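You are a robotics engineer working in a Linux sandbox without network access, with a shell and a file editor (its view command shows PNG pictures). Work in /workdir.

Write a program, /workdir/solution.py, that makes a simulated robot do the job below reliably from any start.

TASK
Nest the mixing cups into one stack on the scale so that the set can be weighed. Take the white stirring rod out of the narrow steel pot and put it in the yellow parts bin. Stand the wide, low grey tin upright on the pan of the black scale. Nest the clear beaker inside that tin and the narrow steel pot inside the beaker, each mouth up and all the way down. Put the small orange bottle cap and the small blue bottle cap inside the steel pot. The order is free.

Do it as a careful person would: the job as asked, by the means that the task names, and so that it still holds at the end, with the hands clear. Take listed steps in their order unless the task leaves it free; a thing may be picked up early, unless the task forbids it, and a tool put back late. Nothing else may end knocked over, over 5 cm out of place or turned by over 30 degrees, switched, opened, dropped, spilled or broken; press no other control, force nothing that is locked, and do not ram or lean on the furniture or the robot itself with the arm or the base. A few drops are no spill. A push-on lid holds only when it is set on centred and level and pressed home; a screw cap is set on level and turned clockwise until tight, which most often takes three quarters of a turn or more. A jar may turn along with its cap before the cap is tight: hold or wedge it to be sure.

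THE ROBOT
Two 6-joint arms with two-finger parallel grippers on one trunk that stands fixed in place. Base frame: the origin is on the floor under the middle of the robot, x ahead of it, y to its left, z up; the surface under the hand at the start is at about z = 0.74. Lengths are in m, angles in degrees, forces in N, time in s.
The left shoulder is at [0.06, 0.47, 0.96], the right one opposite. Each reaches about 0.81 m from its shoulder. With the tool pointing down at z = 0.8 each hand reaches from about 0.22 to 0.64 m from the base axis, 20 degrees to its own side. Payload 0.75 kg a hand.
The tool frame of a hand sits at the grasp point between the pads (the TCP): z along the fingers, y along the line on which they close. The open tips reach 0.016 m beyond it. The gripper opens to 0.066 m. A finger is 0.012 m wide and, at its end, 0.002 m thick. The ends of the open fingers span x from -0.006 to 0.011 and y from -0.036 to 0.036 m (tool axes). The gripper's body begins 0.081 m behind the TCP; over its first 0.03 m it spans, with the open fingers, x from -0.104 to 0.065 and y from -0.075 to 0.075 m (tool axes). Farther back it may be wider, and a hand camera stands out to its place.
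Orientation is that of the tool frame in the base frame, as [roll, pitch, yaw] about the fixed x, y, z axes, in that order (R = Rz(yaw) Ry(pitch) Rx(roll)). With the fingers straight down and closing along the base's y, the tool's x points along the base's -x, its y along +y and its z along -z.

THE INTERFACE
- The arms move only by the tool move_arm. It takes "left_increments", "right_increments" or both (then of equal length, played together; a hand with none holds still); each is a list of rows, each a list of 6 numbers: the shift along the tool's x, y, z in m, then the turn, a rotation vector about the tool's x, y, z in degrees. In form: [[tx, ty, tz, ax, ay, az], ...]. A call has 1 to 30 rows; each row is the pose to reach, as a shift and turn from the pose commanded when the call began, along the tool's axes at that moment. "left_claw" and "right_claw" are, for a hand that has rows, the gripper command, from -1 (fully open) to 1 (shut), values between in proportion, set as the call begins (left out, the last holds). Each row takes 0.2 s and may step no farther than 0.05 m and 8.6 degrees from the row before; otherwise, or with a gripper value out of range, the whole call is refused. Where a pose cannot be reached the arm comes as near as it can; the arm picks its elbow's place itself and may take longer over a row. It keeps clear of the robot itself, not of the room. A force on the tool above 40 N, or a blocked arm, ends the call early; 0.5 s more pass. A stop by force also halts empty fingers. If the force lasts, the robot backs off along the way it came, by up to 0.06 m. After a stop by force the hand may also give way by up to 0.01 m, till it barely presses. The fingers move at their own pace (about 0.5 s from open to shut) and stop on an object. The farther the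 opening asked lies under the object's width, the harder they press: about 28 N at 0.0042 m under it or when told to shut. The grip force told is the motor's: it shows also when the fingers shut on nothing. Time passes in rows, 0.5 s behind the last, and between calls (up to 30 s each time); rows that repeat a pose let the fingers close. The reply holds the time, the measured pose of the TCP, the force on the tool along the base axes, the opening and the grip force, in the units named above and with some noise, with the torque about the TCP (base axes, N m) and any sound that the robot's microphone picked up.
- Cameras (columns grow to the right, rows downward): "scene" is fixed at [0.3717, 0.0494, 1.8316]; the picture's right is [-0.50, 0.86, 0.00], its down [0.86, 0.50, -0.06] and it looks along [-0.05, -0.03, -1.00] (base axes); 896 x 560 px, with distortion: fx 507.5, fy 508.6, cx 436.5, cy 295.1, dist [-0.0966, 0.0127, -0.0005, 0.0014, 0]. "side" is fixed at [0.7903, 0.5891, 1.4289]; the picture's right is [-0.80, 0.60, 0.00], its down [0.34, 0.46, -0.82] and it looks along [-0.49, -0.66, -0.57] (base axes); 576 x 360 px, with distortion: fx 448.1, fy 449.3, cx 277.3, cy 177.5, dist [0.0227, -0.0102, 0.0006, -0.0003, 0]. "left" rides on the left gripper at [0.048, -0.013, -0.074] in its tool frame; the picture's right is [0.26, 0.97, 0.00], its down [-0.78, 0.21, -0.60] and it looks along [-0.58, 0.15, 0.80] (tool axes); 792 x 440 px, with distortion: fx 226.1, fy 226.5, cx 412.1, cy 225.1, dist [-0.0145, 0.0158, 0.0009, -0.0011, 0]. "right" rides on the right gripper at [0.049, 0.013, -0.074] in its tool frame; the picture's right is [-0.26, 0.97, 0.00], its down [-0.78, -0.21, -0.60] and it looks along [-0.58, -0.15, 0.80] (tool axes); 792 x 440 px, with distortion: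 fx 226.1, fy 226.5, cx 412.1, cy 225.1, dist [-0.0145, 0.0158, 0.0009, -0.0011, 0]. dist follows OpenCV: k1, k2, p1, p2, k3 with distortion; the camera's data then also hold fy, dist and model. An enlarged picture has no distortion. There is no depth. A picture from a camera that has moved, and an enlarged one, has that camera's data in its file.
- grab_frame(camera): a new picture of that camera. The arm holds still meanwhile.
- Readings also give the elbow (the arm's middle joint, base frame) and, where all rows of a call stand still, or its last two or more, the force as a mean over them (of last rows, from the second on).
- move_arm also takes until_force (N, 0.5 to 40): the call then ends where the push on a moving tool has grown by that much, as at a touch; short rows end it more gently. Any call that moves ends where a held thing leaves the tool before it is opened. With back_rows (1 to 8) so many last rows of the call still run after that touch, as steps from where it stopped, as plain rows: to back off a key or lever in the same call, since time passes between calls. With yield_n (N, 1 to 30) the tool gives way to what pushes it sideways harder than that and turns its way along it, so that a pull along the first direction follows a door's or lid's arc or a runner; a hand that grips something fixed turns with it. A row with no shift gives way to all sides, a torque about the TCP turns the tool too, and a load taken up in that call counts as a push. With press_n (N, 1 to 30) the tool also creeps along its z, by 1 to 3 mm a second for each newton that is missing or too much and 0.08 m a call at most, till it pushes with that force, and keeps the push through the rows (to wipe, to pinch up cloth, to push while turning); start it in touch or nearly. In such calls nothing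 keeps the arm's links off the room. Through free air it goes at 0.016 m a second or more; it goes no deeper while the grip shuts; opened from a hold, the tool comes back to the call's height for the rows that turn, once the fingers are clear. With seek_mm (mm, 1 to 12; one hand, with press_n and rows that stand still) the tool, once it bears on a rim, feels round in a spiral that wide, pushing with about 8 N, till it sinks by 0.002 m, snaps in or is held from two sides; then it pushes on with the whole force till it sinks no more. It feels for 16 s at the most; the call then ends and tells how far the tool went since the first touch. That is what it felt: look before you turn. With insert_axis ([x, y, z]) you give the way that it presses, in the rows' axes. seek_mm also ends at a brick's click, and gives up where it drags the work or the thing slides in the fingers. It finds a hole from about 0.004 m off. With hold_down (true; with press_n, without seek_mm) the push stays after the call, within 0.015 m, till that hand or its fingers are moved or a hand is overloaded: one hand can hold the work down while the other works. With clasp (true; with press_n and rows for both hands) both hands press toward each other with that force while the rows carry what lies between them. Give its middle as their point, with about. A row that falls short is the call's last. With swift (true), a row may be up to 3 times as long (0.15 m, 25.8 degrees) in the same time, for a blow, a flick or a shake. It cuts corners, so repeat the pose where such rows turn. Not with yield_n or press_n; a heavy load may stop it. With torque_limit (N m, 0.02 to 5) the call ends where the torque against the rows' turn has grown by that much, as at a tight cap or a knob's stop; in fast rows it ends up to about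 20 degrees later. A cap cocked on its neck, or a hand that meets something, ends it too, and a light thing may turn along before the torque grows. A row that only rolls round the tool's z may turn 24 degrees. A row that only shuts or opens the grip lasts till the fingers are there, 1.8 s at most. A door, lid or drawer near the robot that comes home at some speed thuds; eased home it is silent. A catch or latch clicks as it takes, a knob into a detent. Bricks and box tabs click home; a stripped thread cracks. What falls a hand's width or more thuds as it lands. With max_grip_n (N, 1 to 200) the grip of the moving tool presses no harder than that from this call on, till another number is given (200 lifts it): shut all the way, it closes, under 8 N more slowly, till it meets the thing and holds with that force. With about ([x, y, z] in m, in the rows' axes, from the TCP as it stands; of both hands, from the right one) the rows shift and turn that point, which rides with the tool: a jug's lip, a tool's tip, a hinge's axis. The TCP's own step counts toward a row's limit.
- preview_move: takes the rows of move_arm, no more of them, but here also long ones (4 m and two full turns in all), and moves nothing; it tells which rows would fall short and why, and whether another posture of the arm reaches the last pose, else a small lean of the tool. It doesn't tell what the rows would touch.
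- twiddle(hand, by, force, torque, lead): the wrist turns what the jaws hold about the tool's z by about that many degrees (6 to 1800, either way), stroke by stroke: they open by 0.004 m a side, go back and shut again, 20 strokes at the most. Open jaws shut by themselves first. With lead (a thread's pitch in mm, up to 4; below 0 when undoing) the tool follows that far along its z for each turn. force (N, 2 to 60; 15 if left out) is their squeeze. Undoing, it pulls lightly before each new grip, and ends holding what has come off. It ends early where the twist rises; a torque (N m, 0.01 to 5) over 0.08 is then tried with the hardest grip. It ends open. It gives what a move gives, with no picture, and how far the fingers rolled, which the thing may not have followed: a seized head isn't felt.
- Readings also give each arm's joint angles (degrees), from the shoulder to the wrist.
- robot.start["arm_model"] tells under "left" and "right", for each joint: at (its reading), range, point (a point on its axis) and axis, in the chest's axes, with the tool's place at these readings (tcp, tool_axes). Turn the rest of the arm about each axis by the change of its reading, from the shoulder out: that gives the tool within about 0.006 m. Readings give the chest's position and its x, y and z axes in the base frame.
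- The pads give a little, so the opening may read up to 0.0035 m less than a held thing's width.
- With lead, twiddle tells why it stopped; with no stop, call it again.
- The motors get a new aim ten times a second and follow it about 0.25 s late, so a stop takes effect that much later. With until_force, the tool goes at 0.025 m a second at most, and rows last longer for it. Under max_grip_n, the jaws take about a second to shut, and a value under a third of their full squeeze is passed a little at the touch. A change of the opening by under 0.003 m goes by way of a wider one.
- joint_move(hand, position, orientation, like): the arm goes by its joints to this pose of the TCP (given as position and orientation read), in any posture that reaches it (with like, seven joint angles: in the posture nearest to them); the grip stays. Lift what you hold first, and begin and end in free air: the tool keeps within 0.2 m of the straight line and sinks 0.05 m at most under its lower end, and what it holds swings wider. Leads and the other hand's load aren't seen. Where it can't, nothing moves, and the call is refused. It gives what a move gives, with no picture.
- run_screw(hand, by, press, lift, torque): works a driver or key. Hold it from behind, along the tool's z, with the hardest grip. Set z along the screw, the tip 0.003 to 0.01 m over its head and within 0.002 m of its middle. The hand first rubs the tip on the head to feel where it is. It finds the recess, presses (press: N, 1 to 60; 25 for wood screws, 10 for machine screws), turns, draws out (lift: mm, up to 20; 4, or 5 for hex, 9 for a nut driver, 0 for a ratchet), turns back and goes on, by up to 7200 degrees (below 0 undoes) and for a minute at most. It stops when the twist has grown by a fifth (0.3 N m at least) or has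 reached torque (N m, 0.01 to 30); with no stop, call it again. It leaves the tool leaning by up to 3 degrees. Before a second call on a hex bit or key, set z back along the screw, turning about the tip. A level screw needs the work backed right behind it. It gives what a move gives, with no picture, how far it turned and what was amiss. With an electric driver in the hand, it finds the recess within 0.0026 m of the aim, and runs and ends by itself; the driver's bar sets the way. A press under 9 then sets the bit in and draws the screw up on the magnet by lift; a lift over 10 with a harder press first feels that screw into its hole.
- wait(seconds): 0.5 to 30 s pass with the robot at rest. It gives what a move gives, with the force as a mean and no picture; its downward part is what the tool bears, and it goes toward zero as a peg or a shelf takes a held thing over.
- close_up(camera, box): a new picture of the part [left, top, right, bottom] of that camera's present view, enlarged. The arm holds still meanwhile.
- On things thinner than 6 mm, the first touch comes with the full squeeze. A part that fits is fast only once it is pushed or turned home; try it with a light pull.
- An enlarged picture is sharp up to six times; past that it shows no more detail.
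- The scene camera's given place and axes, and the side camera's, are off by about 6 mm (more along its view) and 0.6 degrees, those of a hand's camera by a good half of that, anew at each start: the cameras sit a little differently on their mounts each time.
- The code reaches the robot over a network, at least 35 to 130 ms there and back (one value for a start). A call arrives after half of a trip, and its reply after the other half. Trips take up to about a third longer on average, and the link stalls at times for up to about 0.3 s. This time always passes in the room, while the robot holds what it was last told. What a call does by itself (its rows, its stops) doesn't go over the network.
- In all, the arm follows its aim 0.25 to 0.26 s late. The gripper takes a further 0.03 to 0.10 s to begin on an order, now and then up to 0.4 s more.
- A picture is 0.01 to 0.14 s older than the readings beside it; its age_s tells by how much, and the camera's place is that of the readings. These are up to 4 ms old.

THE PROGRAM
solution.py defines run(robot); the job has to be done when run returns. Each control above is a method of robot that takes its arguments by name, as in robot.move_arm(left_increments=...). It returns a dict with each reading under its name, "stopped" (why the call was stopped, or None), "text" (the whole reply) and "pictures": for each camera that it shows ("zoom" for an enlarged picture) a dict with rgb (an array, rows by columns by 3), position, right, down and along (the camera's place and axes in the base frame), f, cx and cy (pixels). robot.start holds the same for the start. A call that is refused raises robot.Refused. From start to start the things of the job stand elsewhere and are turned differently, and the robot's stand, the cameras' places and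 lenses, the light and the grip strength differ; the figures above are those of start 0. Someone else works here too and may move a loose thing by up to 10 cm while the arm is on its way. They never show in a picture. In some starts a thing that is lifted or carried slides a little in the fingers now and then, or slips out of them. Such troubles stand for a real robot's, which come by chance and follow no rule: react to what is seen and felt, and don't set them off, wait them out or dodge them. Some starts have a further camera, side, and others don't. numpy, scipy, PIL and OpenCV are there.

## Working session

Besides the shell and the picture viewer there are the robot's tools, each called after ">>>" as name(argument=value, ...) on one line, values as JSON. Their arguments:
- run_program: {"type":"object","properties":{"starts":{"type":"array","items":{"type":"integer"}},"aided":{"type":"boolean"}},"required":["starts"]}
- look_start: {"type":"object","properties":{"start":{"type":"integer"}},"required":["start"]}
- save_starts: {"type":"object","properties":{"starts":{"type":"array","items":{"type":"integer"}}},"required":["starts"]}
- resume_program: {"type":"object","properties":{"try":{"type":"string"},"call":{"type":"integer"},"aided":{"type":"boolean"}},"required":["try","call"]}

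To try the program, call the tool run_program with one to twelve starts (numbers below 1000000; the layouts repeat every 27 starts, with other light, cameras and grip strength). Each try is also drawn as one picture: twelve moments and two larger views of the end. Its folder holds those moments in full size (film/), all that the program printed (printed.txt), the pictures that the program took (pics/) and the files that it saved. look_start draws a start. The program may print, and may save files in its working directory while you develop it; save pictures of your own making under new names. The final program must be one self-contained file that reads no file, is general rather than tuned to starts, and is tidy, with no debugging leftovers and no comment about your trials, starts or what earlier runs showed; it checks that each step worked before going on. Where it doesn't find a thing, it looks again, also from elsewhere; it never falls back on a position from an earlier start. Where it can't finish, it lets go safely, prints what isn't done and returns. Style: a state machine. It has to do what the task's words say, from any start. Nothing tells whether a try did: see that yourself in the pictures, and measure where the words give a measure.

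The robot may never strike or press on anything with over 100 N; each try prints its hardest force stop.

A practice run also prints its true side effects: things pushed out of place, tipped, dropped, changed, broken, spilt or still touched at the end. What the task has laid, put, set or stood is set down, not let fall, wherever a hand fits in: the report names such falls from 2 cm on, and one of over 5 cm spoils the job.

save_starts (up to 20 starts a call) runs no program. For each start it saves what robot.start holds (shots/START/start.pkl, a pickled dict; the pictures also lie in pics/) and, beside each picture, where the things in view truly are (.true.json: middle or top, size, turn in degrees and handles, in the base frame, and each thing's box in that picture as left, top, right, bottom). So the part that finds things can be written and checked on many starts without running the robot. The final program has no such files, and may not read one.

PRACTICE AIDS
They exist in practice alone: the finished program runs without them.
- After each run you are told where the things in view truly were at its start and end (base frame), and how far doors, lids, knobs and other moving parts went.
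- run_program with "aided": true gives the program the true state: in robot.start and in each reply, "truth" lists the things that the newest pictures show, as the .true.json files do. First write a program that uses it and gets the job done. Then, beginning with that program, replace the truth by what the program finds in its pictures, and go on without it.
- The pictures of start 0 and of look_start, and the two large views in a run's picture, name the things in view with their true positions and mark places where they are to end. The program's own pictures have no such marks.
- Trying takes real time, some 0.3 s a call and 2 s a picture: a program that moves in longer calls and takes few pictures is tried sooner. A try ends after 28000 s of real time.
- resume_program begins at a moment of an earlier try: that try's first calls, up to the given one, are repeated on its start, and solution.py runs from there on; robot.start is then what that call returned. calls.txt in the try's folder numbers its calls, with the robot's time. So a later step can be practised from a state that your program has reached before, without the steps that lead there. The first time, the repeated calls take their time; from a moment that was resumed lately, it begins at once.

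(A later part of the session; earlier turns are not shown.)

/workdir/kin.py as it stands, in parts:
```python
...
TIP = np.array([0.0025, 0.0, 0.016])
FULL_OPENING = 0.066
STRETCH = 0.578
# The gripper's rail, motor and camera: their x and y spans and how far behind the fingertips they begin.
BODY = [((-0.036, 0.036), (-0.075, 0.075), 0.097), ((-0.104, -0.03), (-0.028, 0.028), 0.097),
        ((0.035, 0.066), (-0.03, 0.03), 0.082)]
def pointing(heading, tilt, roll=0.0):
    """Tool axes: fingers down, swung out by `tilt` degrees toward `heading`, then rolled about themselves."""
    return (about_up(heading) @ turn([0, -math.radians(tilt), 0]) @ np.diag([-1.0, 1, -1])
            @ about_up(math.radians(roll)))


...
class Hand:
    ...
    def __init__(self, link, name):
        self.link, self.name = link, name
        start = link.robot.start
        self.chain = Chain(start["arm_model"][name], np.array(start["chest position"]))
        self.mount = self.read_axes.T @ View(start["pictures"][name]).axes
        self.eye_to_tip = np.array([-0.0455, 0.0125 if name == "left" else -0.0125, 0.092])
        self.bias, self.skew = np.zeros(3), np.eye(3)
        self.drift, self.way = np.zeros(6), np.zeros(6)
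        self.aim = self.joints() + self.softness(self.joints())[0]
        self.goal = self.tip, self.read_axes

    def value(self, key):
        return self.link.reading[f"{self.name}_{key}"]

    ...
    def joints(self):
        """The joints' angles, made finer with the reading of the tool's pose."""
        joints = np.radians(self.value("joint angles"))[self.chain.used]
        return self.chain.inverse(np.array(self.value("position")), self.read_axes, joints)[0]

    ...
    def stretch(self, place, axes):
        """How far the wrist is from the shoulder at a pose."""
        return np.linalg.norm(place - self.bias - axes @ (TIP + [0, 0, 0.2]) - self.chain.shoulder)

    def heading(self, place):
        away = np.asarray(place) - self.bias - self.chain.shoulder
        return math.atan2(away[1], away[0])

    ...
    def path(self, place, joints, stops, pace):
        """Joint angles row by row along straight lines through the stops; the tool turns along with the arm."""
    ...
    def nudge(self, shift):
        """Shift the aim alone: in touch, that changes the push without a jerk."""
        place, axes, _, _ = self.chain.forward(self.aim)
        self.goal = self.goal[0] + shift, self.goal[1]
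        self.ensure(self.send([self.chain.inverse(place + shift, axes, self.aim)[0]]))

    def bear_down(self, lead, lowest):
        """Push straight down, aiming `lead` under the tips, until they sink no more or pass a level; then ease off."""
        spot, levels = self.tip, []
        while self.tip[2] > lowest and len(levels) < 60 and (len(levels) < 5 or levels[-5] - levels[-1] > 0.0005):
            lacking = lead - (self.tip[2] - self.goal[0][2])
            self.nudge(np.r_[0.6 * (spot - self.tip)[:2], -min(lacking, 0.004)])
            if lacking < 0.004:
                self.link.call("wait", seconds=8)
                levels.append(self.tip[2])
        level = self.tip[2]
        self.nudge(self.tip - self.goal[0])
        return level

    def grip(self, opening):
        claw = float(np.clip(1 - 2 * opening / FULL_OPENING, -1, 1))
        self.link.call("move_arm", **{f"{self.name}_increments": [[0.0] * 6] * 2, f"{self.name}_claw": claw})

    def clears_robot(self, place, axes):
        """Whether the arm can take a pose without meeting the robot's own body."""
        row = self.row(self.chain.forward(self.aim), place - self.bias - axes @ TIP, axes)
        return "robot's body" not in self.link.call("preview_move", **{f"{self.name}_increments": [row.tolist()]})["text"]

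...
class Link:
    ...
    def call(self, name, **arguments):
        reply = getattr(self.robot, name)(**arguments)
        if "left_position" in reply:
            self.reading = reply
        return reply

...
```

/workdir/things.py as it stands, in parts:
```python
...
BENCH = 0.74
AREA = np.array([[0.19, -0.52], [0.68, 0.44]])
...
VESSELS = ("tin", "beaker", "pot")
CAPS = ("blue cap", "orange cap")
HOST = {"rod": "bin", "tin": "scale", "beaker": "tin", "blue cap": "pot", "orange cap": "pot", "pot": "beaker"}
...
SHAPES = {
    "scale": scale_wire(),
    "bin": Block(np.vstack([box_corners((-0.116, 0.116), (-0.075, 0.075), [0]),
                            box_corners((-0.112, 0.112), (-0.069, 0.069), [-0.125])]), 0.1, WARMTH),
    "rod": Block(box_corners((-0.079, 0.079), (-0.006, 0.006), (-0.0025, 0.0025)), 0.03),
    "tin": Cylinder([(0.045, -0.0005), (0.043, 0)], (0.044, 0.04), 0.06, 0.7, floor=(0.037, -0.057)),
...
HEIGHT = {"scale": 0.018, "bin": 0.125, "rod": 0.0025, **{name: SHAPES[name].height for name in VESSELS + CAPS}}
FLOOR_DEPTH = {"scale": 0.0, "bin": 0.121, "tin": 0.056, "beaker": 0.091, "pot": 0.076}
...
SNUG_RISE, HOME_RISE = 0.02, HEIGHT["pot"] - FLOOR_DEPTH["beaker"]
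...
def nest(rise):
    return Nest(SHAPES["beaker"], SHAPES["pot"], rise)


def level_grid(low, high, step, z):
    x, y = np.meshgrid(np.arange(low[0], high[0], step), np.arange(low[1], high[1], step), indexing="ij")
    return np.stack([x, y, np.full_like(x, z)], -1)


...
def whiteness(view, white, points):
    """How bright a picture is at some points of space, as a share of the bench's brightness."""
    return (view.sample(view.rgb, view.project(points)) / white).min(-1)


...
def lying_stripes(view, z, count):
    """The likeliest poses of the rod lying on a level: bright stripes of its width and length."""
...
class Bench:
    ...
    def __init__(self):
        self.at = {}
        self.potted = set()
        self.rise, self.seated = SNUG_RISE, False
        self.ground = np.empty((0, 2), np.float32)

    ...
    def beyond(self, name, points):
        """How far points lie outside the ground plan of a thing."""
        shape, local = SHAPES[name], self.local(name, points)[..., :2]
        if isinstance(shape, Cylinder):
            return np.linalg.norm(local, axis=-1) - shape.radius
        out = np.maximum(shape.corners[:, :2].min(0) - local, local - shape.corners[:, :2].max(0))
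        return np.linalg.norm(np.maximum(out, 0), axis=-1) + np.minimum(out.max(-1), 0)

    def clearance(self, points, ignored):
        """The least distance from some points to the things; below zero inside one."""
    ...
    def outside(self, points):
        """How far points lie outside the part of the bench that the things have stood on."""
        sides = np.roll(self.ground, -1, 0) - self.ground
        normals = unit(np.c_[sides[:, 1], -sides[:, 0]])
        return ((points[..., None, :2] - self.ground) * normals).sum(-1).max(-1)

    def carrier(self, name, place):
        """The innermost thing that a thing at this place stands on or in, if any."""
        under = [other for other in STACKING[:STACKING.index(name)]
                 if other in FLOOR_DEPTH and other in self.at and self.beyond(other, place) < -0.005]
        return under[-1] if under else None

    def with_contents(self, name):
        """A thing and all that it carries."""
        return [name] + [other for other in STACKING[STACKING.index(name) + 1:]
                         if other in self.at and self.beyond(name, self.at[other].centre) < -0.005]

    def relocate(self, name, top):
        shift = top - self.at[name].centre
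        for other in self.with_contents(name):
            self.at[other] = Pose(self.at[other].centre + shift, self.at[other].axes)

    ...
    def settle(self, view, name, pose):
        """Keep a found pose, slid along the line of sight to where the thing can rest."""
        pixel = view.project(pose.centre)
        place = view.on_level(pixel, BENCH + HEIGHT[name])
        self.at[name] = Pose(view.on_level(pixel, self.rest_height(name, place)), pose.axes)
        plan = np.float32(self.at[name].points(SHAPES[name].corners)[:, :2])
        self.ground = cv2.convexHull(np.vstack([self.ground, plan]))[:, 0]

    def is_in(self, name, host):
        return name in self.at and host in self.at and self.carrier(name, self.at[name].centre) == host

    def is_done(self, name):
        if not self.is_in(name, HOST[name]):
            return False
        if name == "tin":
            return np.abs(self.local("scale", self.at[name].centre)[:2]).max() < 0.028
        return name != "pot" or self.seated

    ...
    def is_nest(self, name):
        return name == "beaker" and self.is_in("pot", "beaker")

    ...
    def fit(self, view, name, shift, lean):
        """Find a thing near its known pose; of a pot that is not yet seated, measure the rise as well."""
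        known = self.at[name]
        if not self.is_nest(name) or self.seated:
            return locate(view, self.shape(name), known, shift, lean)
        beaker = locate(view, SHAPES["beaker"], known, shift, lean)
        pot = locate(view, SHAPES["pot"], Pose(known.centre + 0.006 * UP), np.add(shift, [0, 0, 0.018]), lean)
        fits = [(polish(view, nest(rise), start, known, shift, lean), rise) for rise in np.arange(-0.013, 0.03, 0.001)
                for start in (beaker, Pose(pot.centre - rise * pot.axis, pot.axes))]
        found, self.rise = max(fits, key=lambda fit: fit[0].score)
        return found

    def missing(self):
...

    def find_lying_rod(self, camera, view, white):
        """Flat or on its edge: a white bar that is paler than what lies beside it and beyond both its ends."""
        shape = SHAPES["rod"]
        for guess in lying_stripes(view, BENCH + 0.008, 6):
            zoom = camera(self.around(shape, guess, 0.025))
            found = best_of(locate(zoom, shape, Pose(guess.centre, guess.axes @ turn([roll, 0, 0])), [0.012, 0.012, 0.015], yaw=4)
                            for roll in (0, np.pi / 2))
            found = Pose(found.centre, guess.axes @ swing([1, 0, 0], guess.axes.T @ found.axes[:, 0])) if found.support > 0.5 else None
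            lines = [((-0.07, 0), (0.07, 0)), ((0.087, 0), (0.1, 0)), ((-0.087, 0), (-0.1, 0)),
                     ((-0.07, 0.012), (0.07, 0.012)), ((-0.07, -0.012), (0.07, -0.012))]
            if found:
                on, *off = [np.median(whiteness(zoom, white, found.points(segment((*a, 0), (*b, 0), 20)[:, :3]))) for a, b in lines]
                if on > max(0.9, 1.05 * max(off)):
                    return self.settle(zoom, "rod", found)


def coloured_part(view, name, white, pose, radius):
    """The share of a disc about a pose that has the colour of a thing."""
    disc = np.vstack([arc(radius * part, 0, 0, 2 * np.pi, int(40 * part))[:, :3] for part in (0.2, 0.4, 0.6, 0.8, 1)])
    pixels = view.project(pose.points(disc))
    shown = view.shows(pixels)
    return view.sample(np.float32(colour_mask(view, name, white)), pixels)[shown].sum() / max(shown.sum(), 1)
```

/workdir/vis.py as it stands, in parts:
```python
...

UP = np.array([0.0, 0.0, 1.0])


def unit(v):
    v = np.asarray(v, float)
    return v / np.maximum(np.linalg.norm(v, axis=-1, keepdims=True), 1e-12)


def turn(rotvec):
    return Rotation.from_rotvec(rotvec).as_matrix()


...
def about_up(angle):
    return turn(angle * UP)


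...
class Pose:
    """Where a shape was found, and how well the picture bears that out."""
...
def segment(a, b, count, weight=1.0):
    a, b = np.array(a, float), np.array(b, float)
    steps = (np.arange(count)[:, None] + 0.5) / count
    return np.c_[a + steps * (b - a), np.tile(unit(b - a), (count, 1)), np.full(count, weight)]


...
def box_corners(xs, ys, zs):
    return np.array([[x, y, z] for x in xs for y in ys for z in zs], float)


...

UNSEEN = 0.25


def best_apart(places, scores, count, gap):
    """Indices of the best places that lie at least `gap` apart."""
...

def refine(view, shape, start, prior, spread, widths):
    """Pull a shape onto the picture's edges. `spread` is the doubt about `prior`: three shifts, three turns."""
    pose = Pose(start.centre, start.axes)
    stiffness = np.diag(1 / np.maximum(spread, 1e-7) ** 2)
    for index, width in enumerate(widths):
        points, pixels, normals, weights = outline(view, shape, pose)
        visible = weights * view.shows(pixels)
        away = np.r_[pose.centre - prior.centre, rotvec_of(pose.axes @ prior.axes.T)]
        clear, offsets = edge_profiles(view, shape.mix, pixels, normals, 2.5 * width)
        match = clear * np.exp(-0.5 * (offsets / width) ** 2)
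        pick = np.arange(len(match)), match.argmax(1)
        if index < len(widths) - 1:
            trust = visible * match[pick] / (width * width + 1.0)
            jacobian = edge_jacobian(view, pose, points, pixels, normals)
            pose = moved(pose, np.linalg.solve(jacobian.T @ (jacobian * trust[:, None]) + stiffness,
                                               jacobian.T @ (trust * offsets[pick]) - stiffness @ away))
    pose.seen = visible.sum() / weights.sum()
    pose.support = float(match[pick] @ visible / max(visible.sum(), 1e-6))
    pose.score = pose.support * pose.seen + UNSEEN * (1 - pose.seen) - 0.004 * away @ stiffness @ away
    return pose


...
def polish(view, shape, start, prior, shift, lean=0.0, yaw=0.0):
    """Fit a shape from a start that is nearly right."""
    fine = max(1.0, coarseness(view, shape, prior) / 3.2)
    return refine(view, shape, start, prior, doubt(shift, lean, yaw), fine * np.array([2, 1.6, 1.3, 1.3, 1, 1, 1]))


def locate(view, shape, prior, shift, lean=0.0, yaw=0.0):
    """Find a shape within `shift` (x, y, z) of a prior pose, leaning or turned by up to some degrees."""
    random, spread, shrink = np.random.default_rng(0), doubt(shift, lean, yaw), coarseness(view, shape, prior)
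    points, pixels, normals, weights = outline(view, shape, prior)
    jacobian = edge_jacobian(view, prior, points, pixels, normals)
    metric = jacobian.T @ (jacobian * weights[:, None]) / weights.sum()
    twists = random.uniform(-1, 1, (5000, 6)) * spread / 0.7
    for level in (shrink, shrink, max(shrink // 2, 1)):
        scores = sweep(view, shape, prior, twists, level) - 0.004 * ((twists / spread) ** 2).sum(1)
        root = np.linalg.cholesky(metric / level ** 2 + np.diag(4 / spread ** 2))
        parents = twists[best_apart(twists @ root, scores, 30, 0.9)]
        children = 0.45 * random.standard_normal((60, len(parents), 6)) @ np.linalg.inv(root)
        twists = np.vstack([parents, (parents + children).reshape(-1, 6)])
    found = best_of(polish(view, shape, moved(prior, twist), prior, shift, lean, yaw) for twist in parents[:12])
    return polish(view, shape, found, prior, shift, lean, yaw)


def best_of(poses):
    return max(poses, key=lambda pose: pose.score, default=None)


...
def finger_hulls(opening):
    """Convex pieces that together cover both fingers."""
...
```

View /workdir/v/a.jpg

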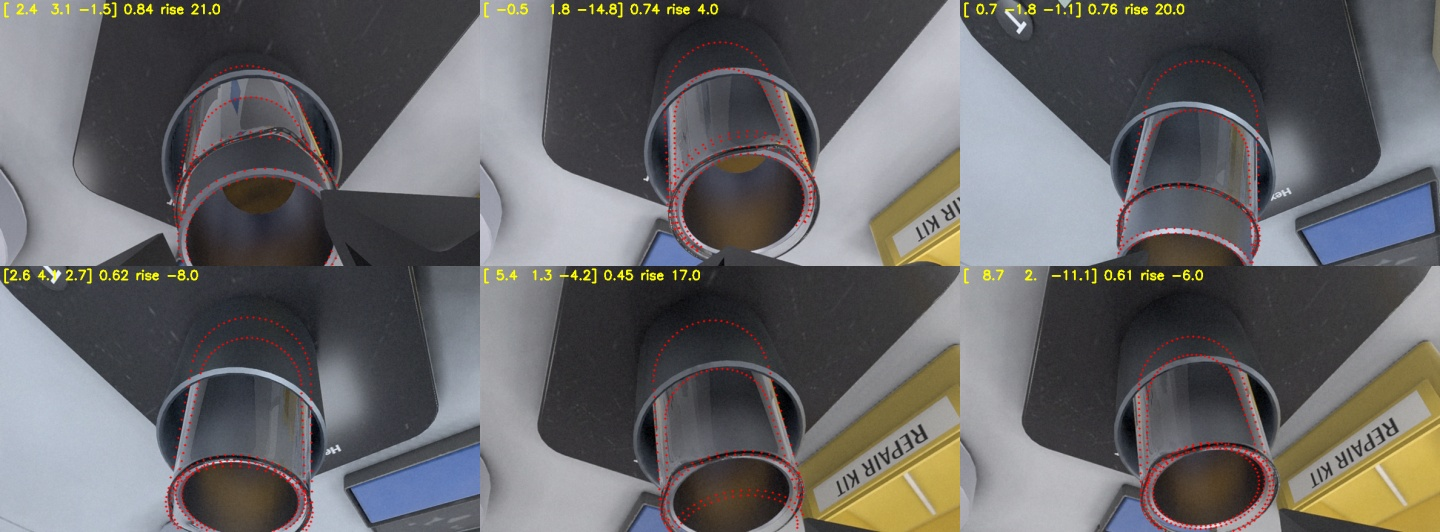

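```bash
cd /workdir; cat > ed1.py <<'E'
def edit(f,pairs):
    s=open(f).read()
    for a,b in pairs:
        assert s.count(a)==1,(f,s.count(a),a); s=s.replace(a,b)
    open(f,'w').write(s)
def between(f,a,b,new):
    s=open(f).read(); i=s.index(a); j=s.index(b,i) if b else len(s); open(f,'w').write(s[:i]+new+s[j:])
E
python - <<'E'
from ed1 import *
edit('vis.py',[
('''UNSEEN * (1 - pose.seen) - 0.004 * away @ stiffness @ away''','''UNSEEN * (1 - pose.seen) - unlikeliness(away, spread)'''),
('''    stiffness = np.diag(1 / np.maximum(spread, 1e-7) ** 2)''','''    stiffness = np.diag(1 / spread ** 2)'''),
('''- 0.004 * ((twists / spread) ** 2).sum(1)''','''- unlikeliness(twists, spread)'''),
('''def refine(view''','''def unlikeliness(twists, spread):
    squares = (twists / spread) ** 2
    return (0.004 * squares + 0.002 * squares ** 2).sum(-1)


def refine(view'''),
('''

UNSEEN = 0.25
''',''),
('''UP = np.array([0.0, 0.0, 1.0])
''','''UP = np.array([0.0, 0.0, 1.0])
UNSEEN = 0.25  # what an edge counts for where the picture cannot show it
'''),
])
edit('things.py',[
('''        pot = locate(view, SHAPES["pot"], Pose(known.centre + 0.006 * UP), np.add(shift, [0, 0, 0.018]), lean)
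        fits = [(polish(view, nest(rise), start, known, shift, lean), rise) for rise in np.arange(-0.013, 0.03, 0.001)
                for start in (beaker, Pose(pot.centre - rise * pot.axis, pot.axes))]
        found, self.rise = max(fits, key=lambda fit: fit[0].score)
        return found
''','''        both = locate(view, nest(self.rise), known, shift, lean)
        pot = locate(view, SHAPES["pot"], Pose(known.centre + self.rise * UP), np.add(shift, [0, 0, self.rise_doubt]), lean)
        rises = np.arange(max(self.rise - self.rise_doubt, HOME_RISE), self.rise + self.rise_doubt, 0.001)
        fits = [(polish(view, nest(rise), start, known, shift, lean), rise) for rise in rises
                for start in (beaker, both, Pose(pot.centre - rise * pot.axis, pot.axes))]
        found, rise = max(fits, key=lambda fit: fit[0].score)
        if found.support > 0.5:
            self.rise = rise
        return found

    def expect_rise(self, low, high):
        self.rise, self.rise_doubt = (low + high) / 2, (high - low) / 2
'''),
('''        self.rise, self.seated = SNUG_RISE, False
        self.ground''','''        self.rise, self.rise_doubt, self.seated = SNUG_RISE, 0.01, False
        self.ground'''),
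('''            self.rise, self.seated = SNUG_RISE, False
''','''            self.rise, self.rise_doubt, self.seated = SNUG_RISE, 0.01, False
'''),
])
between('things.py','    def find_lying_rod','def coloured_part','''    def find_lying_rod(self, camera, view, white):
        """Flat or on its edge: a white bar that is paler than what lies beside it and beyond both its ends."""
        shape = SHAPES["rod"]
        lines = [segment((first, y, 0), (last, y, 0), 20)[:, :3] for first, last, y in (
            (-0.07, 0.07, 0), (0.087, 0.1, 0), (-0.087, -0.1, 0), (-0.07, 0.07, 0.012), (-0.07, 0.07, -0.012))]
        for guess in lying_stripes(view, BENCH + 0.008, 6):
            zoom = camera(self.around(shape, guess, 0.025))
            found = best_of(locate(zoom, shape, Pose(guess.centre, guess.axes @ turn([roll, 0, 0])), [0.012, 0.012, 0.015], yaw=4)
                            for roll in (0, np.pi / 2))
            flat = Pose(found.centre, about_up(math.atan2(found.axes[1, 0], found.axes[0, 0])))
            on, *off = [np.median(whiteness(zoom, white, flat.points(line))) for line in lines]
            if found.support > 0.5 and on > max(0.9, 1.05 * max(off)):
                self.settle(zoom, "rod", flat)
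                return


''')
edit('kin.py',[
('''STRETCH = 0.578
''','''STRETCH = 0.58  # with the wrist farther from the shoulder, the elbow is too straight to be steered
'''),
('''    def heading(self, place):''','''    def eased(self, place, axes):
        """Tool axes, swung out as far as it takes to reach a place."""
        swung = [turn(about_up(self.heading(place)) @ [0, -angle, 0]) @ axes for angle in np.radians(np.arange(0, 15, 0.5))]
        return next((option for option in swung if self.stretch(place, option) <= STRETCH), axes)

    def heading(self, place):'''),
('''    def grip(self, opening):
        claw = float(np.clip(1 - 2 * opening / FULL_OPENING, -1, 1))
        self.link.call("move_arm", **{f"{self.name}_increments": [[0.0] * 6] * 2, f"{self.name}_claw": claw})
''','''    def grip(self, opening, force=200):
        claw = float(np.clip(1 - 2 * opening / FULL_OPENING, -1, 1))
        limit = {} if force == self.grip_limit else {"max_grip_n": force}
        self.link.call("move_arm", **{f"{self.name}_increments": [[0.0] * 6] * 2, f"{self.name}_claw": claw}, **limit)
        self.grip_limit = force
'''),
('''        self.bias, self.skew = np.zeros(3), np.eye(3)
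''','''        self.bias, self.skew, self.grip_limit = np.zeros(3), np.eye(3), 200
'''),
])
between('kin.py','    def bear_down','    def grip','''    def bear_down(self, force, lowest):
        """Push straight down with a force until the tips sink no more or pass a level; then ease off. Tells where they got."""
        spot, levels = self.tip, []
        for _ in range(90):
            if self.tip[2] < lowest or (len(levels) > 4 and levels[-5] - levels[-1] < 0.0005):
                break
            lead = self.tip[2] - self.goal[0][2]
            lacking = min((force - self.value("ft_force")[2]) / STIFFNESS, 2 * force / STIFFNESS - lead)
            if lead < 0.012:
                spot = spot + np.clip(self.tip - spot, -0.0007, 0.0007) * (lead > 0.004)
            self.nudge(np.r_[0.6 * (spot - self.tip)[:2], -np.clip(lacking, -0.002, 0.005)])
            if lacking < 0.005:
                self.link.call("wait", seconds=7)
                levels.append(self.tip[2])
        level = self.tip[2]
        self.nudge(self.tip - self.goal[0])
        return level

''')
edit('kin.py',[('''FULL_OPENING = 0.066
''','''FULL_OPENING = 0.066
STIFFNESS = 700  # N for each m that the aim lies under the tips
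''')])
E
cat > plan.py <<'E'
from things import *
from collections import Counter, namedtuple

# How a thing is gripped: the opening before, the fingers' distance from its axis, their depth under its top,
# the widths that show a good hold, and the opening that lets it go.
Grip = namedtuple("Grip", "opening wall depth widths release")
GRIPS = {
    "rod": Grip(0.04, 0.0, 0.007, (0.001, 0.014), 0.02),
    "tin": Grip(0.034, 0.0432, 0.015, (0.0005, 0.008), 0.012),
    "beaker": Grip(0.034, 0.0345, 0.015, (0.0005, 0.008), 0.012),
    "pot": Grip(0.03, 0.03, 0.011, (0.0005, 0.008), 0.009),
    "nest": Grip(0.034, 0.032, 0.024, (0.002, 0.014), 0.018),
    "ledge": Grip(0.022, 0.0335, 0.0025, (0.001, 0.0058), 0.012),
    **{cap: Grip(0.056, 0.0, 0.009, (0.032, 0.039), 0.04) for cap in CAPS},
}
HOVER = 0.01


def gripper_points(opening):
    """Points all over the underside of a gripper, from between its tips."""
    body = [box_corners(np.linspace(*xs, 4), np.linspace(*ys, 7), [-back]) for xs, ys, back in BODY]
    hulls = finger_hulls(opening)
    blades = [hull[:4] + part * (hull[4:8] - hull[:4]) for hull in hulls[::2] for part in (0.25, 0.5, 0.75)]
    return np.vstack(body + hulls + blades)


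def tilt_cost(tilt):
    return max(tilt - 12, 0) ** 2 / 100 + max(12 - tilt, 0) / 30


def ceiling(hand, place, axes):
    """The point over a place from which a hand comes down to it: as high as it easily reaches."""
    lifts = [lift for lift in np.arange(0, 1.04 - place[2], 0.01) if hand.stretch(place + lift * UP, axes) < STRETCH - 0.012]
    return place + max(lifts, default=0) * UP


class Transfer:
    """One way to take a round thing somewhere: the hand, its tilt and yaw, and the side of the wall it pinches."""

    def __init__(self, bench, name, host, target, hand, tilt, yaw, side):
        self.bench, self.name, self.host, self.target = bench, name, host, target
        self.hand, self.tilt, self.yaw, self.side = hand, tilt, math.radians(yaw), side
        self.grip, self.source = GRIPS["nest" if bench.is_nest(name) else name], bench.at[name]
        self.key = name, hand.name, yaw, side

    def attitude(self, tip):
        return pointing(self.hand.heading(tip) + self.yaw, self.tilt)

    def pose(self, top):
        """The tool's pose when the thing's top is at a place."""
        offset = [0.6 * self.grip.depth * math.tan(math.radians(self.tilt)), self.side * self.grip.wall, -self.grip.depth]
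        tip = top
        for _ in range(3):
            tip = top + about_up(self.hand.heading(tip) + self.yaw) @ offset
        return tip, self.attitude(tip)

    def pick_pose(self):
        return self.pose(self.source.centre)

    def look_pose(self):
        tip, axes = self.pose(self.source.centre + (self.grip.depth + 0.06) * UP)
        tip = tip + (0.02 + 0.001 * max(self.tilt - 20, 0)) * unit(axes[:, 0] * [1, 1, 0])
        return tip, self.attitude(tip)

    def near_pose(self):
        return self.pose(self.source.centre + (self.grip.depth + 0.015) * UP)

    def hover(self):
        """Where the thing's top is just before it goes down."""
        mouth = self.bench.mouth(self.host) if self.host else self.target[2] - HEIGHT[self.name]
        return np.r_[self.target[:2], mouth + HEIGHT[self.name] + HOVER]

    def aside(self, part):
        """A place beside the hover from which the camera looks past the thing at its host."""
        out, across, _ = about_up(self.hand.heading(self.target) + self.yaw).T
        side = -self.side or math.copysign(1, (self.source.centre - self.target) @ across)
        gap = SHAPES[self.host].radius + SHAPES[self.name].radius + 0.014
        return self.hover() + part * (side * gap * across - np.clip(0.0026 * (self.tilt - 8), 0, 0.065) * out)

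    def stations(self):
        """The places at which the camera looks for the host: the farthest free one first, the hover last."""
        if self.host not in VESSELS:
            return [self.hover()]
        ignored = self.bench.with_contents(self.name) + [self.host]
        free = [part for part in (1, 0.85, 0.7, 0.55)
                if self.bench.clearance(self.aside(part) + SHAPES[self.name].corners, ignored) > 0.022]
        return [self.aside(part) for part in free[:1] + [0.4, 0]]

    def stops(self):
        return [self.look_pose(), self.pick_pose(), self.pose(self.hover()), self.pose(self.target)]

    def posture_cost(self):
        usual_side = 1 if self.hand.name == "right" else -1
        return tilt_cost(self.tilt) + 4 * abs(self.yaw) + 0.6 * (self.side == -usual_side)

    def cost(self):
        """How awkward this way is: reach, posture, nearness to other things and reach over unknown ground."""
        stops = self.stops()
        spare = STRETCH - max(self.hand.stretch(*stop) for stop in stops)
        if spare < 0.004:
            return math.inf
        cost = self.posture_cost() + (max(0.03 - spare, 0) / 0.015) ** 2
        carried = self.bench.with_contents(self.name)
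        for (tip, axes), opening, under in ((stops[1], self.grip.opening, self.bench.carrier(self.name, self.source.centre)),
                                            (stops[-1], self.grip.release, self.host)):
            points = tip + gripper_points(opening) @ axes.T
            around = self.bench.with_contents(under) + [self.bench.carrier(under, self.bench.at[under].centre)] if under else []
            cost += 400 * max(0.016 - self.bench.clearance(points, carried + around), 0)
            cost += 12 * max(self.bench.outside(points[points[:, 0] > tip[0] - 0.03]).max(), 0)
        return cost

    def is_possible(self):
        try:
            self.hand.path(self.hand.tip, self.hand.joints(), self.stops(), 0.06)
        except Blocked:
            return False
        lowest = self.pick_pose(), self.stops()[-1]
        tip, axes = min(lowest, key=lambda pose: pose[0][0])
        return self.hand.clears_robot(tip - [0.005, 0, 0.005], axes)


class Push(Transfer):
    """One way to press the pot home in the beaker: first with spread fingers, then with one fingertip on its rim."""

    def __init__(self, bench, hand, tilt, side):
        super().__init__(bench, "beaker", None, bench.at["beaker"].centre, hand, tilt, 0, side)
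        self.grip, self.key = GRIPS["ledge"], ("push", hand.name, side)

    def middle_pose(self, height, back=0.0):
        """The tool's pose with its tips so high over the beaker's rim, on its axis or short of it."""
        tip = self.target + about_up(self.hand.heading(self.target)) @ [0.002 - back, 0, height]
        return tip, self.attitude(tip)


class RodTransfer(Transfer):
    """One way to take the rod by an end and lay it in the bin, its free end first."""

    SLOPE = 15

    def __init__(self, bench, hand, end, roll, heading):
        self.bench, self.name, self.host, self.hand = bench, "rod", "bin", hand
        self.grip, self.source = GRIPS["rod"], bench.at["rod"]
        self.along, self.roll = end * self.source.axes[:, 0], roll
        self.azimuth = math.atan2(self.along[1], self.along[0])
        self.tilt = math.degrees(math.asin(self.along[2])) - self.SLOPE
        self.heading = heading + math.atan2(*bench.at["bin"].axes[1::-1, 0])
        self.skewness = abs(math.sin(heading))
        self.leans = bench.is_in("rod", "pot")
        self.key = "rod", hand.name, end, roll

    def pick_pose(self):
        axes = pointing(self.azimuth, self.tilt, self.roll)
        return self.source.centre + 0.062 * self.along + (self.grip.depth if self.leans else 0) * axes[:, 2], axes

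    def look_pose(self):
        tip, axes = self.pick_pose()
        if self.leans:
            return tip - 0.06 * unit(self.along * [1, 1, 0]) + 0.04 * UP, pointing(self.azimuth, 22, self.roll)
        return tip + 0.07 * UP, axes

    def near_pose(self):
        tip, axes = self.pick_pose()
        return tip - 0.03 * axes[:, 2], axes

    def lifted_pose(self):
        tip, axes = self.pick_pose()
        return tip + (0.021 * unit(self.along * [1, 1, 0]) + 0.095 * UP if self.leans else 0.04 * UP), axes

    def lay_pose(self, lift=0.0):
        """Upright in the bin, as deep as the gripper's body clears its rim."""
        tip = self.bench.at["bin"].centre + about_up(self.heading) @ [0.056, 0, lift - 0.088]
        return tip, pointing(self.heading, 0, self.roll)

    def stops(self):
        return [self.look_pose(), self.pick_pose(), self.lifted_pose(), self.lay_pose(0.155), self.lay_pose()]

    def posture_cost(self):
        yaws = [(heading + math.radians(self.roll) - self.hand.heading(tip) + np.pi) % (2 * np.pi) - np.pi
                for heading, (tip, _) in ((self.azimuth, self.pick_pose()), (self.heading, self.lay_pose()))]
        return 0.3 * abs(yaws[0]) + 0.3 * abs(yaws[1] - yaws[0]) + self.skewness + self.roll / 90


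class Planner:
    """Chooses the next transfer. The pot goes into the beaker on the bench, where the arms are not stretched."""

    ORDER = ("rod", "tin") + CAPS + ("pot", "beaker")
    RELAY_COST = 2.5

    def __init__(self, bench, hands):
        self.bench, self.hands = bench, hands
        self.failures, self.goal = Counter(), None

    def note_failure(self, transfer):
        self.failures.update([transfer.key, self.goal])

    def is_open(self, name):
        """Whether a thing is still to be put in its place, and that is still worth a try."""
        bench = self.bench
        return name in bench.at and HOST[name] in bench.at and not bench.is_done(name) and self.failures[name] < 7

    def is_ready(self, name):
        if name == "beaker":
            return self.bench.is_done("tin") and not self.is_open("pot")
        return name not in CAPS + ("pot",) or not self.bench.is_in("rod", "pot")

    def next(self):
        for self.goal in self.ORDER:
            transfer = self.is_open(self.goal) and self.is_ready(self.goal) and self.step_toward(self.goal)
            if transfer:
                return transfer
        return None

    def step_toward(self, name):
        bench = self.bench
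        if name == "rod":
            return self.best(self.rod_ways())[1]
        if name in ("tin", "pot") and bench.is_in("beaker", "tin"):
            spots = self.spots("beaker", bench.at["tin"].centre)
            return self.best([way for spot in spots for way in self.ways("beaker", spot)])[1]
        if name == "pot" and bench.is_in("pot", "beaker"):
            return self.best([Push(bench, hand, tilt, side) for hand in self.hands
                              for tilt in range(4, 33, 2) for side in (1, -1)])[1]
        return self.round_transfer(name)

    def price(self, way):
        return way.cost() + 1.2 * self.failures[way.key]

    def best(self, ways):
        """The cheapest way that the arm can follow, with its cost."""
        priced = sorted(((self.price(way), way) for way in ways), key=lambda pair: pair[0])
        return next((pair for pair in priced[:40] if pair[0] < 30 and pair[1].is_possible()), (math.inf, None))

    def rod_ways(self):
        ends = (1,) if self.bench.is_in("rod", "pot") else (1, -1)
        return [RodTransfer(self.bench, hand, end, roll, math.radians(half + off)) for hand in self.hands
                for end in ends for roll in (0, 180) for half in (0, 180) for off in (-30, -15, 0, 15, 30)]

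    def ways(self, name, spot=None):
        """All ways to take a thing to its host, or else to a spot of the bench."""
        host, target = (HOST[name], self.target(name)) if spot is None else (None, spot)
        return [Transfer(self.bench, name, host, target, hand, tilt, yaw, side) for hand in self.hands
                for tilt in range(0, 41, 2) for yaw in (0, -15, 15, -30, 30) for side in ((0,) if name in CAPS else (1, -1))]

    def target(self, name):
        """Where a thing's top is when it is let go at its host."""
        top = self.bench.at[HOST[name]].centre
        if name in CAPS:
            return np.r_[top[:2], self.bench.mouth("pot") + GRIPS[name].depth - 0.007]
        if name == "pot":
            return top + SNUG_RISE * UP
        if name == "tin":
            toward = np.array([(hand.chain.shoulder + hand.bias - top) * [1, 1, 0] for hand in self.hands])
            reach = np.linalg.norm(toward, axis=1).min()
            top = top + unit(toward.sum(0)) * np.clip(reach - 0.61, 0, 0.014)
        return top + (HEIGHT[name] - FLOOR_DEPTH[HOST[name]]) * UP

    def round_transfer(self, name):
        """Straight to the host, or first to a spot of the bench from which that is much easier.

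        For the pot, it may be the beaker that goes to such a spot.
        """
        bench = self.bench
        cost, choice = self.best(self.ways(name))
        if cost < self.RELAY_COST + 1.5:
            return choice
        for mover, other in [("beaker", "pot"), ("pot", "beaker")] if name == "pot" else [(name, HOST[name])]:
            for spot in self.spots(mover, bench.at[other].centre):
                ways, before = self.ways(mover, spot), dict(bench.at)
                bench.relocate(mover, spot)
                rest = min(map(self.price, self.ways(name))) + self.RELAY_COST * (2 if (name, mover) == ("pot", "pot") else 1)
                bench.at = before
                first_cost, first = self.best(ways) if rest < cost else (math.inf, None)
                if first_cost + rest < cost:
                    cost, choice = first_cost + rest, first
        return choice

    def spots(self, name, target):
        """Free places on the bench for a thing, those first that need the least reach on its way to a target."""
        bench, radius = self.bench, SHAPES[name].radius
        grid = level_grid(*AREA, 0.01, BENCH + HEIGHT[name]).reshape(-1, 3)
        gaps = np.min([bench.beyond(other, grid) - radius - (0.02 if other == "scale" else 0.03)
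                       for other in bench.at if other not in bench.with_contents(name)], 0)
        grid = grid[(gaps > 0) & (bench.outside(grid) < -0.014)]

        def strain(end):
            reach = [np.maximum(*(np.linalg.norm((place - hand.chain.shoulder - hand.bias)[..., :2], axis=-1)
                                  for place in (grid, end))) for hand in self.hands]
            return np.maximum(np.min(reach, 0) - 0.54, 0) ** 2

        merit = -strain(bench.at[name].centre) - strain(target) - 0.002 * np.linalg.norm(grid - bench.at[name].centre, axis=1)
        return [grid[index] for index in best_apart(grid, merit, 6, 0.025)] if len(grid) else []
E
python - <<'E'
from ed1 import *
between('t18.py',"        if isinstance(t,Push)","    print(o",'''        if isinstance(t,Push): o+=' | push %s t%d'%(t.hand.name[0],t.tilt); B.seated=True; B.rise=HOME_RISE
        elif t.name=='rod':
            o+=' rod %s c%.1f'%(t.hand.name[0],t.cost()); B.at['rod']=Pose(B.at['bin'].centre-.1185*UP,B.at['bin'].axes)
        else:
            o+=' | %s%s %s%d%s%s %.1f%s'%(t.name[:3],'' if t.host else '>%.2f,%.2f'%tuple(t.target[:2]),t.hand.name[0],t.tilt,'y%.0f'%np.degrees(t.yaw) if t.yaw else '','+' if t.side>0 else '-' if t.side else '',t.cost(),' S%.0f'%(np.linalg.norm(t.stations()[0]-t.hover())*1000) if t.host=='tin' else '')
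            B.relocate(t.name,t.target-(.06*UP if t.name in CAPS and t.host else 0))
''')
E
(python t18.py 0 14 > v/p0.txt 2>&1 &) ; python t18.py 14 27 > v/p1.txt 2>&1; sleep 20; cat v/p0.txt v/p1.txt
```

```text
 0 rod l c0.4 | tin r12+ 0.3 | blu r26 2.5 | ora l8 0.8 | pot r26+ 2.8 | push r t12 | bea r16+ 0.5 S96 2s 
 1 rod l c1.2 | tin r28+ 4.0 | blu l12 0.3 | ora l10 0.5 | bea>0.33,0.00 r12+ 0.6 | pot l12- 0.8 | push l t12 | bea l28- 3.1 S75 9s 
 2 rod l c0.5 | tin r20+ 1.3 | blu l20 1.2 | ora l12 1.2 | bea>0.33,0.00 r12+ 0.6 | pot l12- 1.0 | push l t12 | bea r26+ 2.5 S104 9s 
 3 rod l c2.1 | tin r32+ 5.0 | blu l22 2.0 | ora l10 0.5 | bea>0.38,0.00 r12+ 0.9 | pot l12+ 0.8 | push l t12 | bea r36+ 7.1 S114 10s 
 4 rod l c0.5 | tin r28+ 3.4 | blu l12 0.3 | ora l10 0.5 | bea>0.33,0.01 r12+ 0.7 | pot l12- 0.8 | push l t12 | bea l28- 3.7 S59 8s 
 5 rod l c0.6 | tin r28+ 3.4 | blu l14 0.4 | ora l10 0.6 | bea>0.28,0.00 r12+ 0.6 | pot l14- 0.7 | push r t12 | bea l18- 0.7 S68 11s 
 6 rod l c1.8 | tin r20+ 1.1 | blu l22 1.5 | ora l10 0.6 | bea>0.33,0.00 r12+ 0.8 | pot l12+ 0.9 | push l t12 | bea r24+ 1.9 S102 14s 
 7 rod l c0.5 | tin r30+ 4.2 | blu l12 0.5 | ora l10 0.5 | bea>0.33,0.03 r12+ 0.8 | pot l12+ 0.9 | push l t12 | bea l26- 3.0 S57 14s 
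 8 rod l c0.9 | tin r22+ 1.5 | blu>0.38,-0.08 r12 0.2 | blu l22 1.7 | ora l10 0.3 | bea>0.38,0.00 r12+ 0.8 | pot l12+ 0.6 | push l t12 | bea r26+ 2.8 S104 7s 
 9 rod l c0.8 | tin r22+ 1.7 | blu l18 0.9 | ora l10 0.6 | bea>0.33,0.03 r12+ 0.5 | pot l14- 0.9 | push l t12 | bea r26+ 3.1 S104 7s 
10 rod l c1.3 | tin r20+ 1.1 | blu l16 0.8 | ora l10 0.6 | pot>0.32,0.00 l12+ 0.9 | pot r12+ 0.5 | push r t12 | bea r24+ 1.9 S102 6s 
11 rod l c1.0 | tin r12+ 0.2 | blu r16 0.4 | ora r16 0.3 | pot r14+ 0.8 | push r t14 | bea r12+ 0.4 S94 2s 
12 rod l c1.7 | tin r18+ 0.7 | blu>0.35,-0.07 r12 0.2 | blu l18 0.8 | ora l10 0.6 | bea>0.35,0.00 r12+ 0.6 | pot l14+ 0.7 | push l t12 | bea r22+ 1.7 S100 7s 
14 rod l c0.5 | tin r30+ 4.1 | blu l16 0.5 | ora l10y30 2.5 | bea>0.33,0.00 r12+ 0.7 | pot l12- 0.8 | push l t12 | bea l26- 3.0 S42 10s 
15 rod l c0.8 | tin r12+ 0.2 | blu r24 2.7 | ora l4 0.5 | pot r24+ 2.4 | push r t14 | bea r14+ 0.5 S95 2s 
16 rod l c0.4 | tin>0.35,-0.10 r14+ 0.4 | tin l24- 1.8 | blu l20 1.0 | ora l12y30 2.5 | bea>0.33,0.00 r12+ 0.5 | pot l12- 0.7 | push l t12 | bea l22- 1.6 S55 12s 
17 rod l c0.8 | tin r18+ 0.7 | blu l28 3.8 | ora l12 0.3 | pot r30+ 4.0 | push r t12 | bea r22+ 1.2 S100 3s 
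18 rod l c1.7 | tin r12+ 0.2 | blu r18 0.9 | ora r18 0.8 | pot r18+ 1.2 | push r t14 | bea r12+ 0.4 S94 3s 
19 rod l c0.4 | tin r24+ 1.9 | blu l12 0.5 | ora l12 0.4 | bea>0.28,0.04 r12+ 0.6 | pot l12+ 0.7 | push l t12 | bea l22- 1.5 S100 11s 
20 rod l c0.4 | tin r20+ 1.2 | blu l12 0.3 | ora l12 0.4 | bea>0.28,-0.02 r12+ 0.7 | pot l12+ 0.7 | push l t12 | bea l22- 1.6 S100 12s 
21 rod l c1.3 | tin r26+ 3.1 | blu l12 0.4 | ora l10 0.7 | bea>0.33,-0.03 r12+ 0.8 | pot l12- 0.9 | push l t12 | bea l30- 4.0 S77 11s 
22 rod l c1.4 | tin r14+ 0.4 | blu l26 3.3 | ora l10 0.6 | pot r28+ 3.6 | push r t12 | bea r20+ 0.9 S98 1s 
23 rod l c1.6 | tin r20+ 1.2 | blu l16 0.7 | ora l10 0.6 | bea>0.32,-0.06 r12+ 0.5 | pot l18- 1.1 | push r t12 | bea r24+ 2.2 S102 8s 
24 rod l c1.7 | tin r28+ 3.5 | blu l28 3.3 | ora l12 1.0 | bea>0.38,0.00 r12+ 0.8 | pot l12- 0.9 | push l t12 | bea r32+ 5.3 S112 9s 
25 rod l c0.3 | tin r12+ 0.2 | blu l24 2.2 | ora l10y15 1.7 | pot r24+ 2.2 | push r t12 | bea r14+ 0.2 S95 2s 
26 rod l c2.7 | tin r30+ 3.9 | blu l26 2.9 | ora l10 0.5 | bea>0.38,0.00 r12+ 0.5 | pot l12- 0.9 | push l t12 | bea r34+ 6.0 S114 7s 
```

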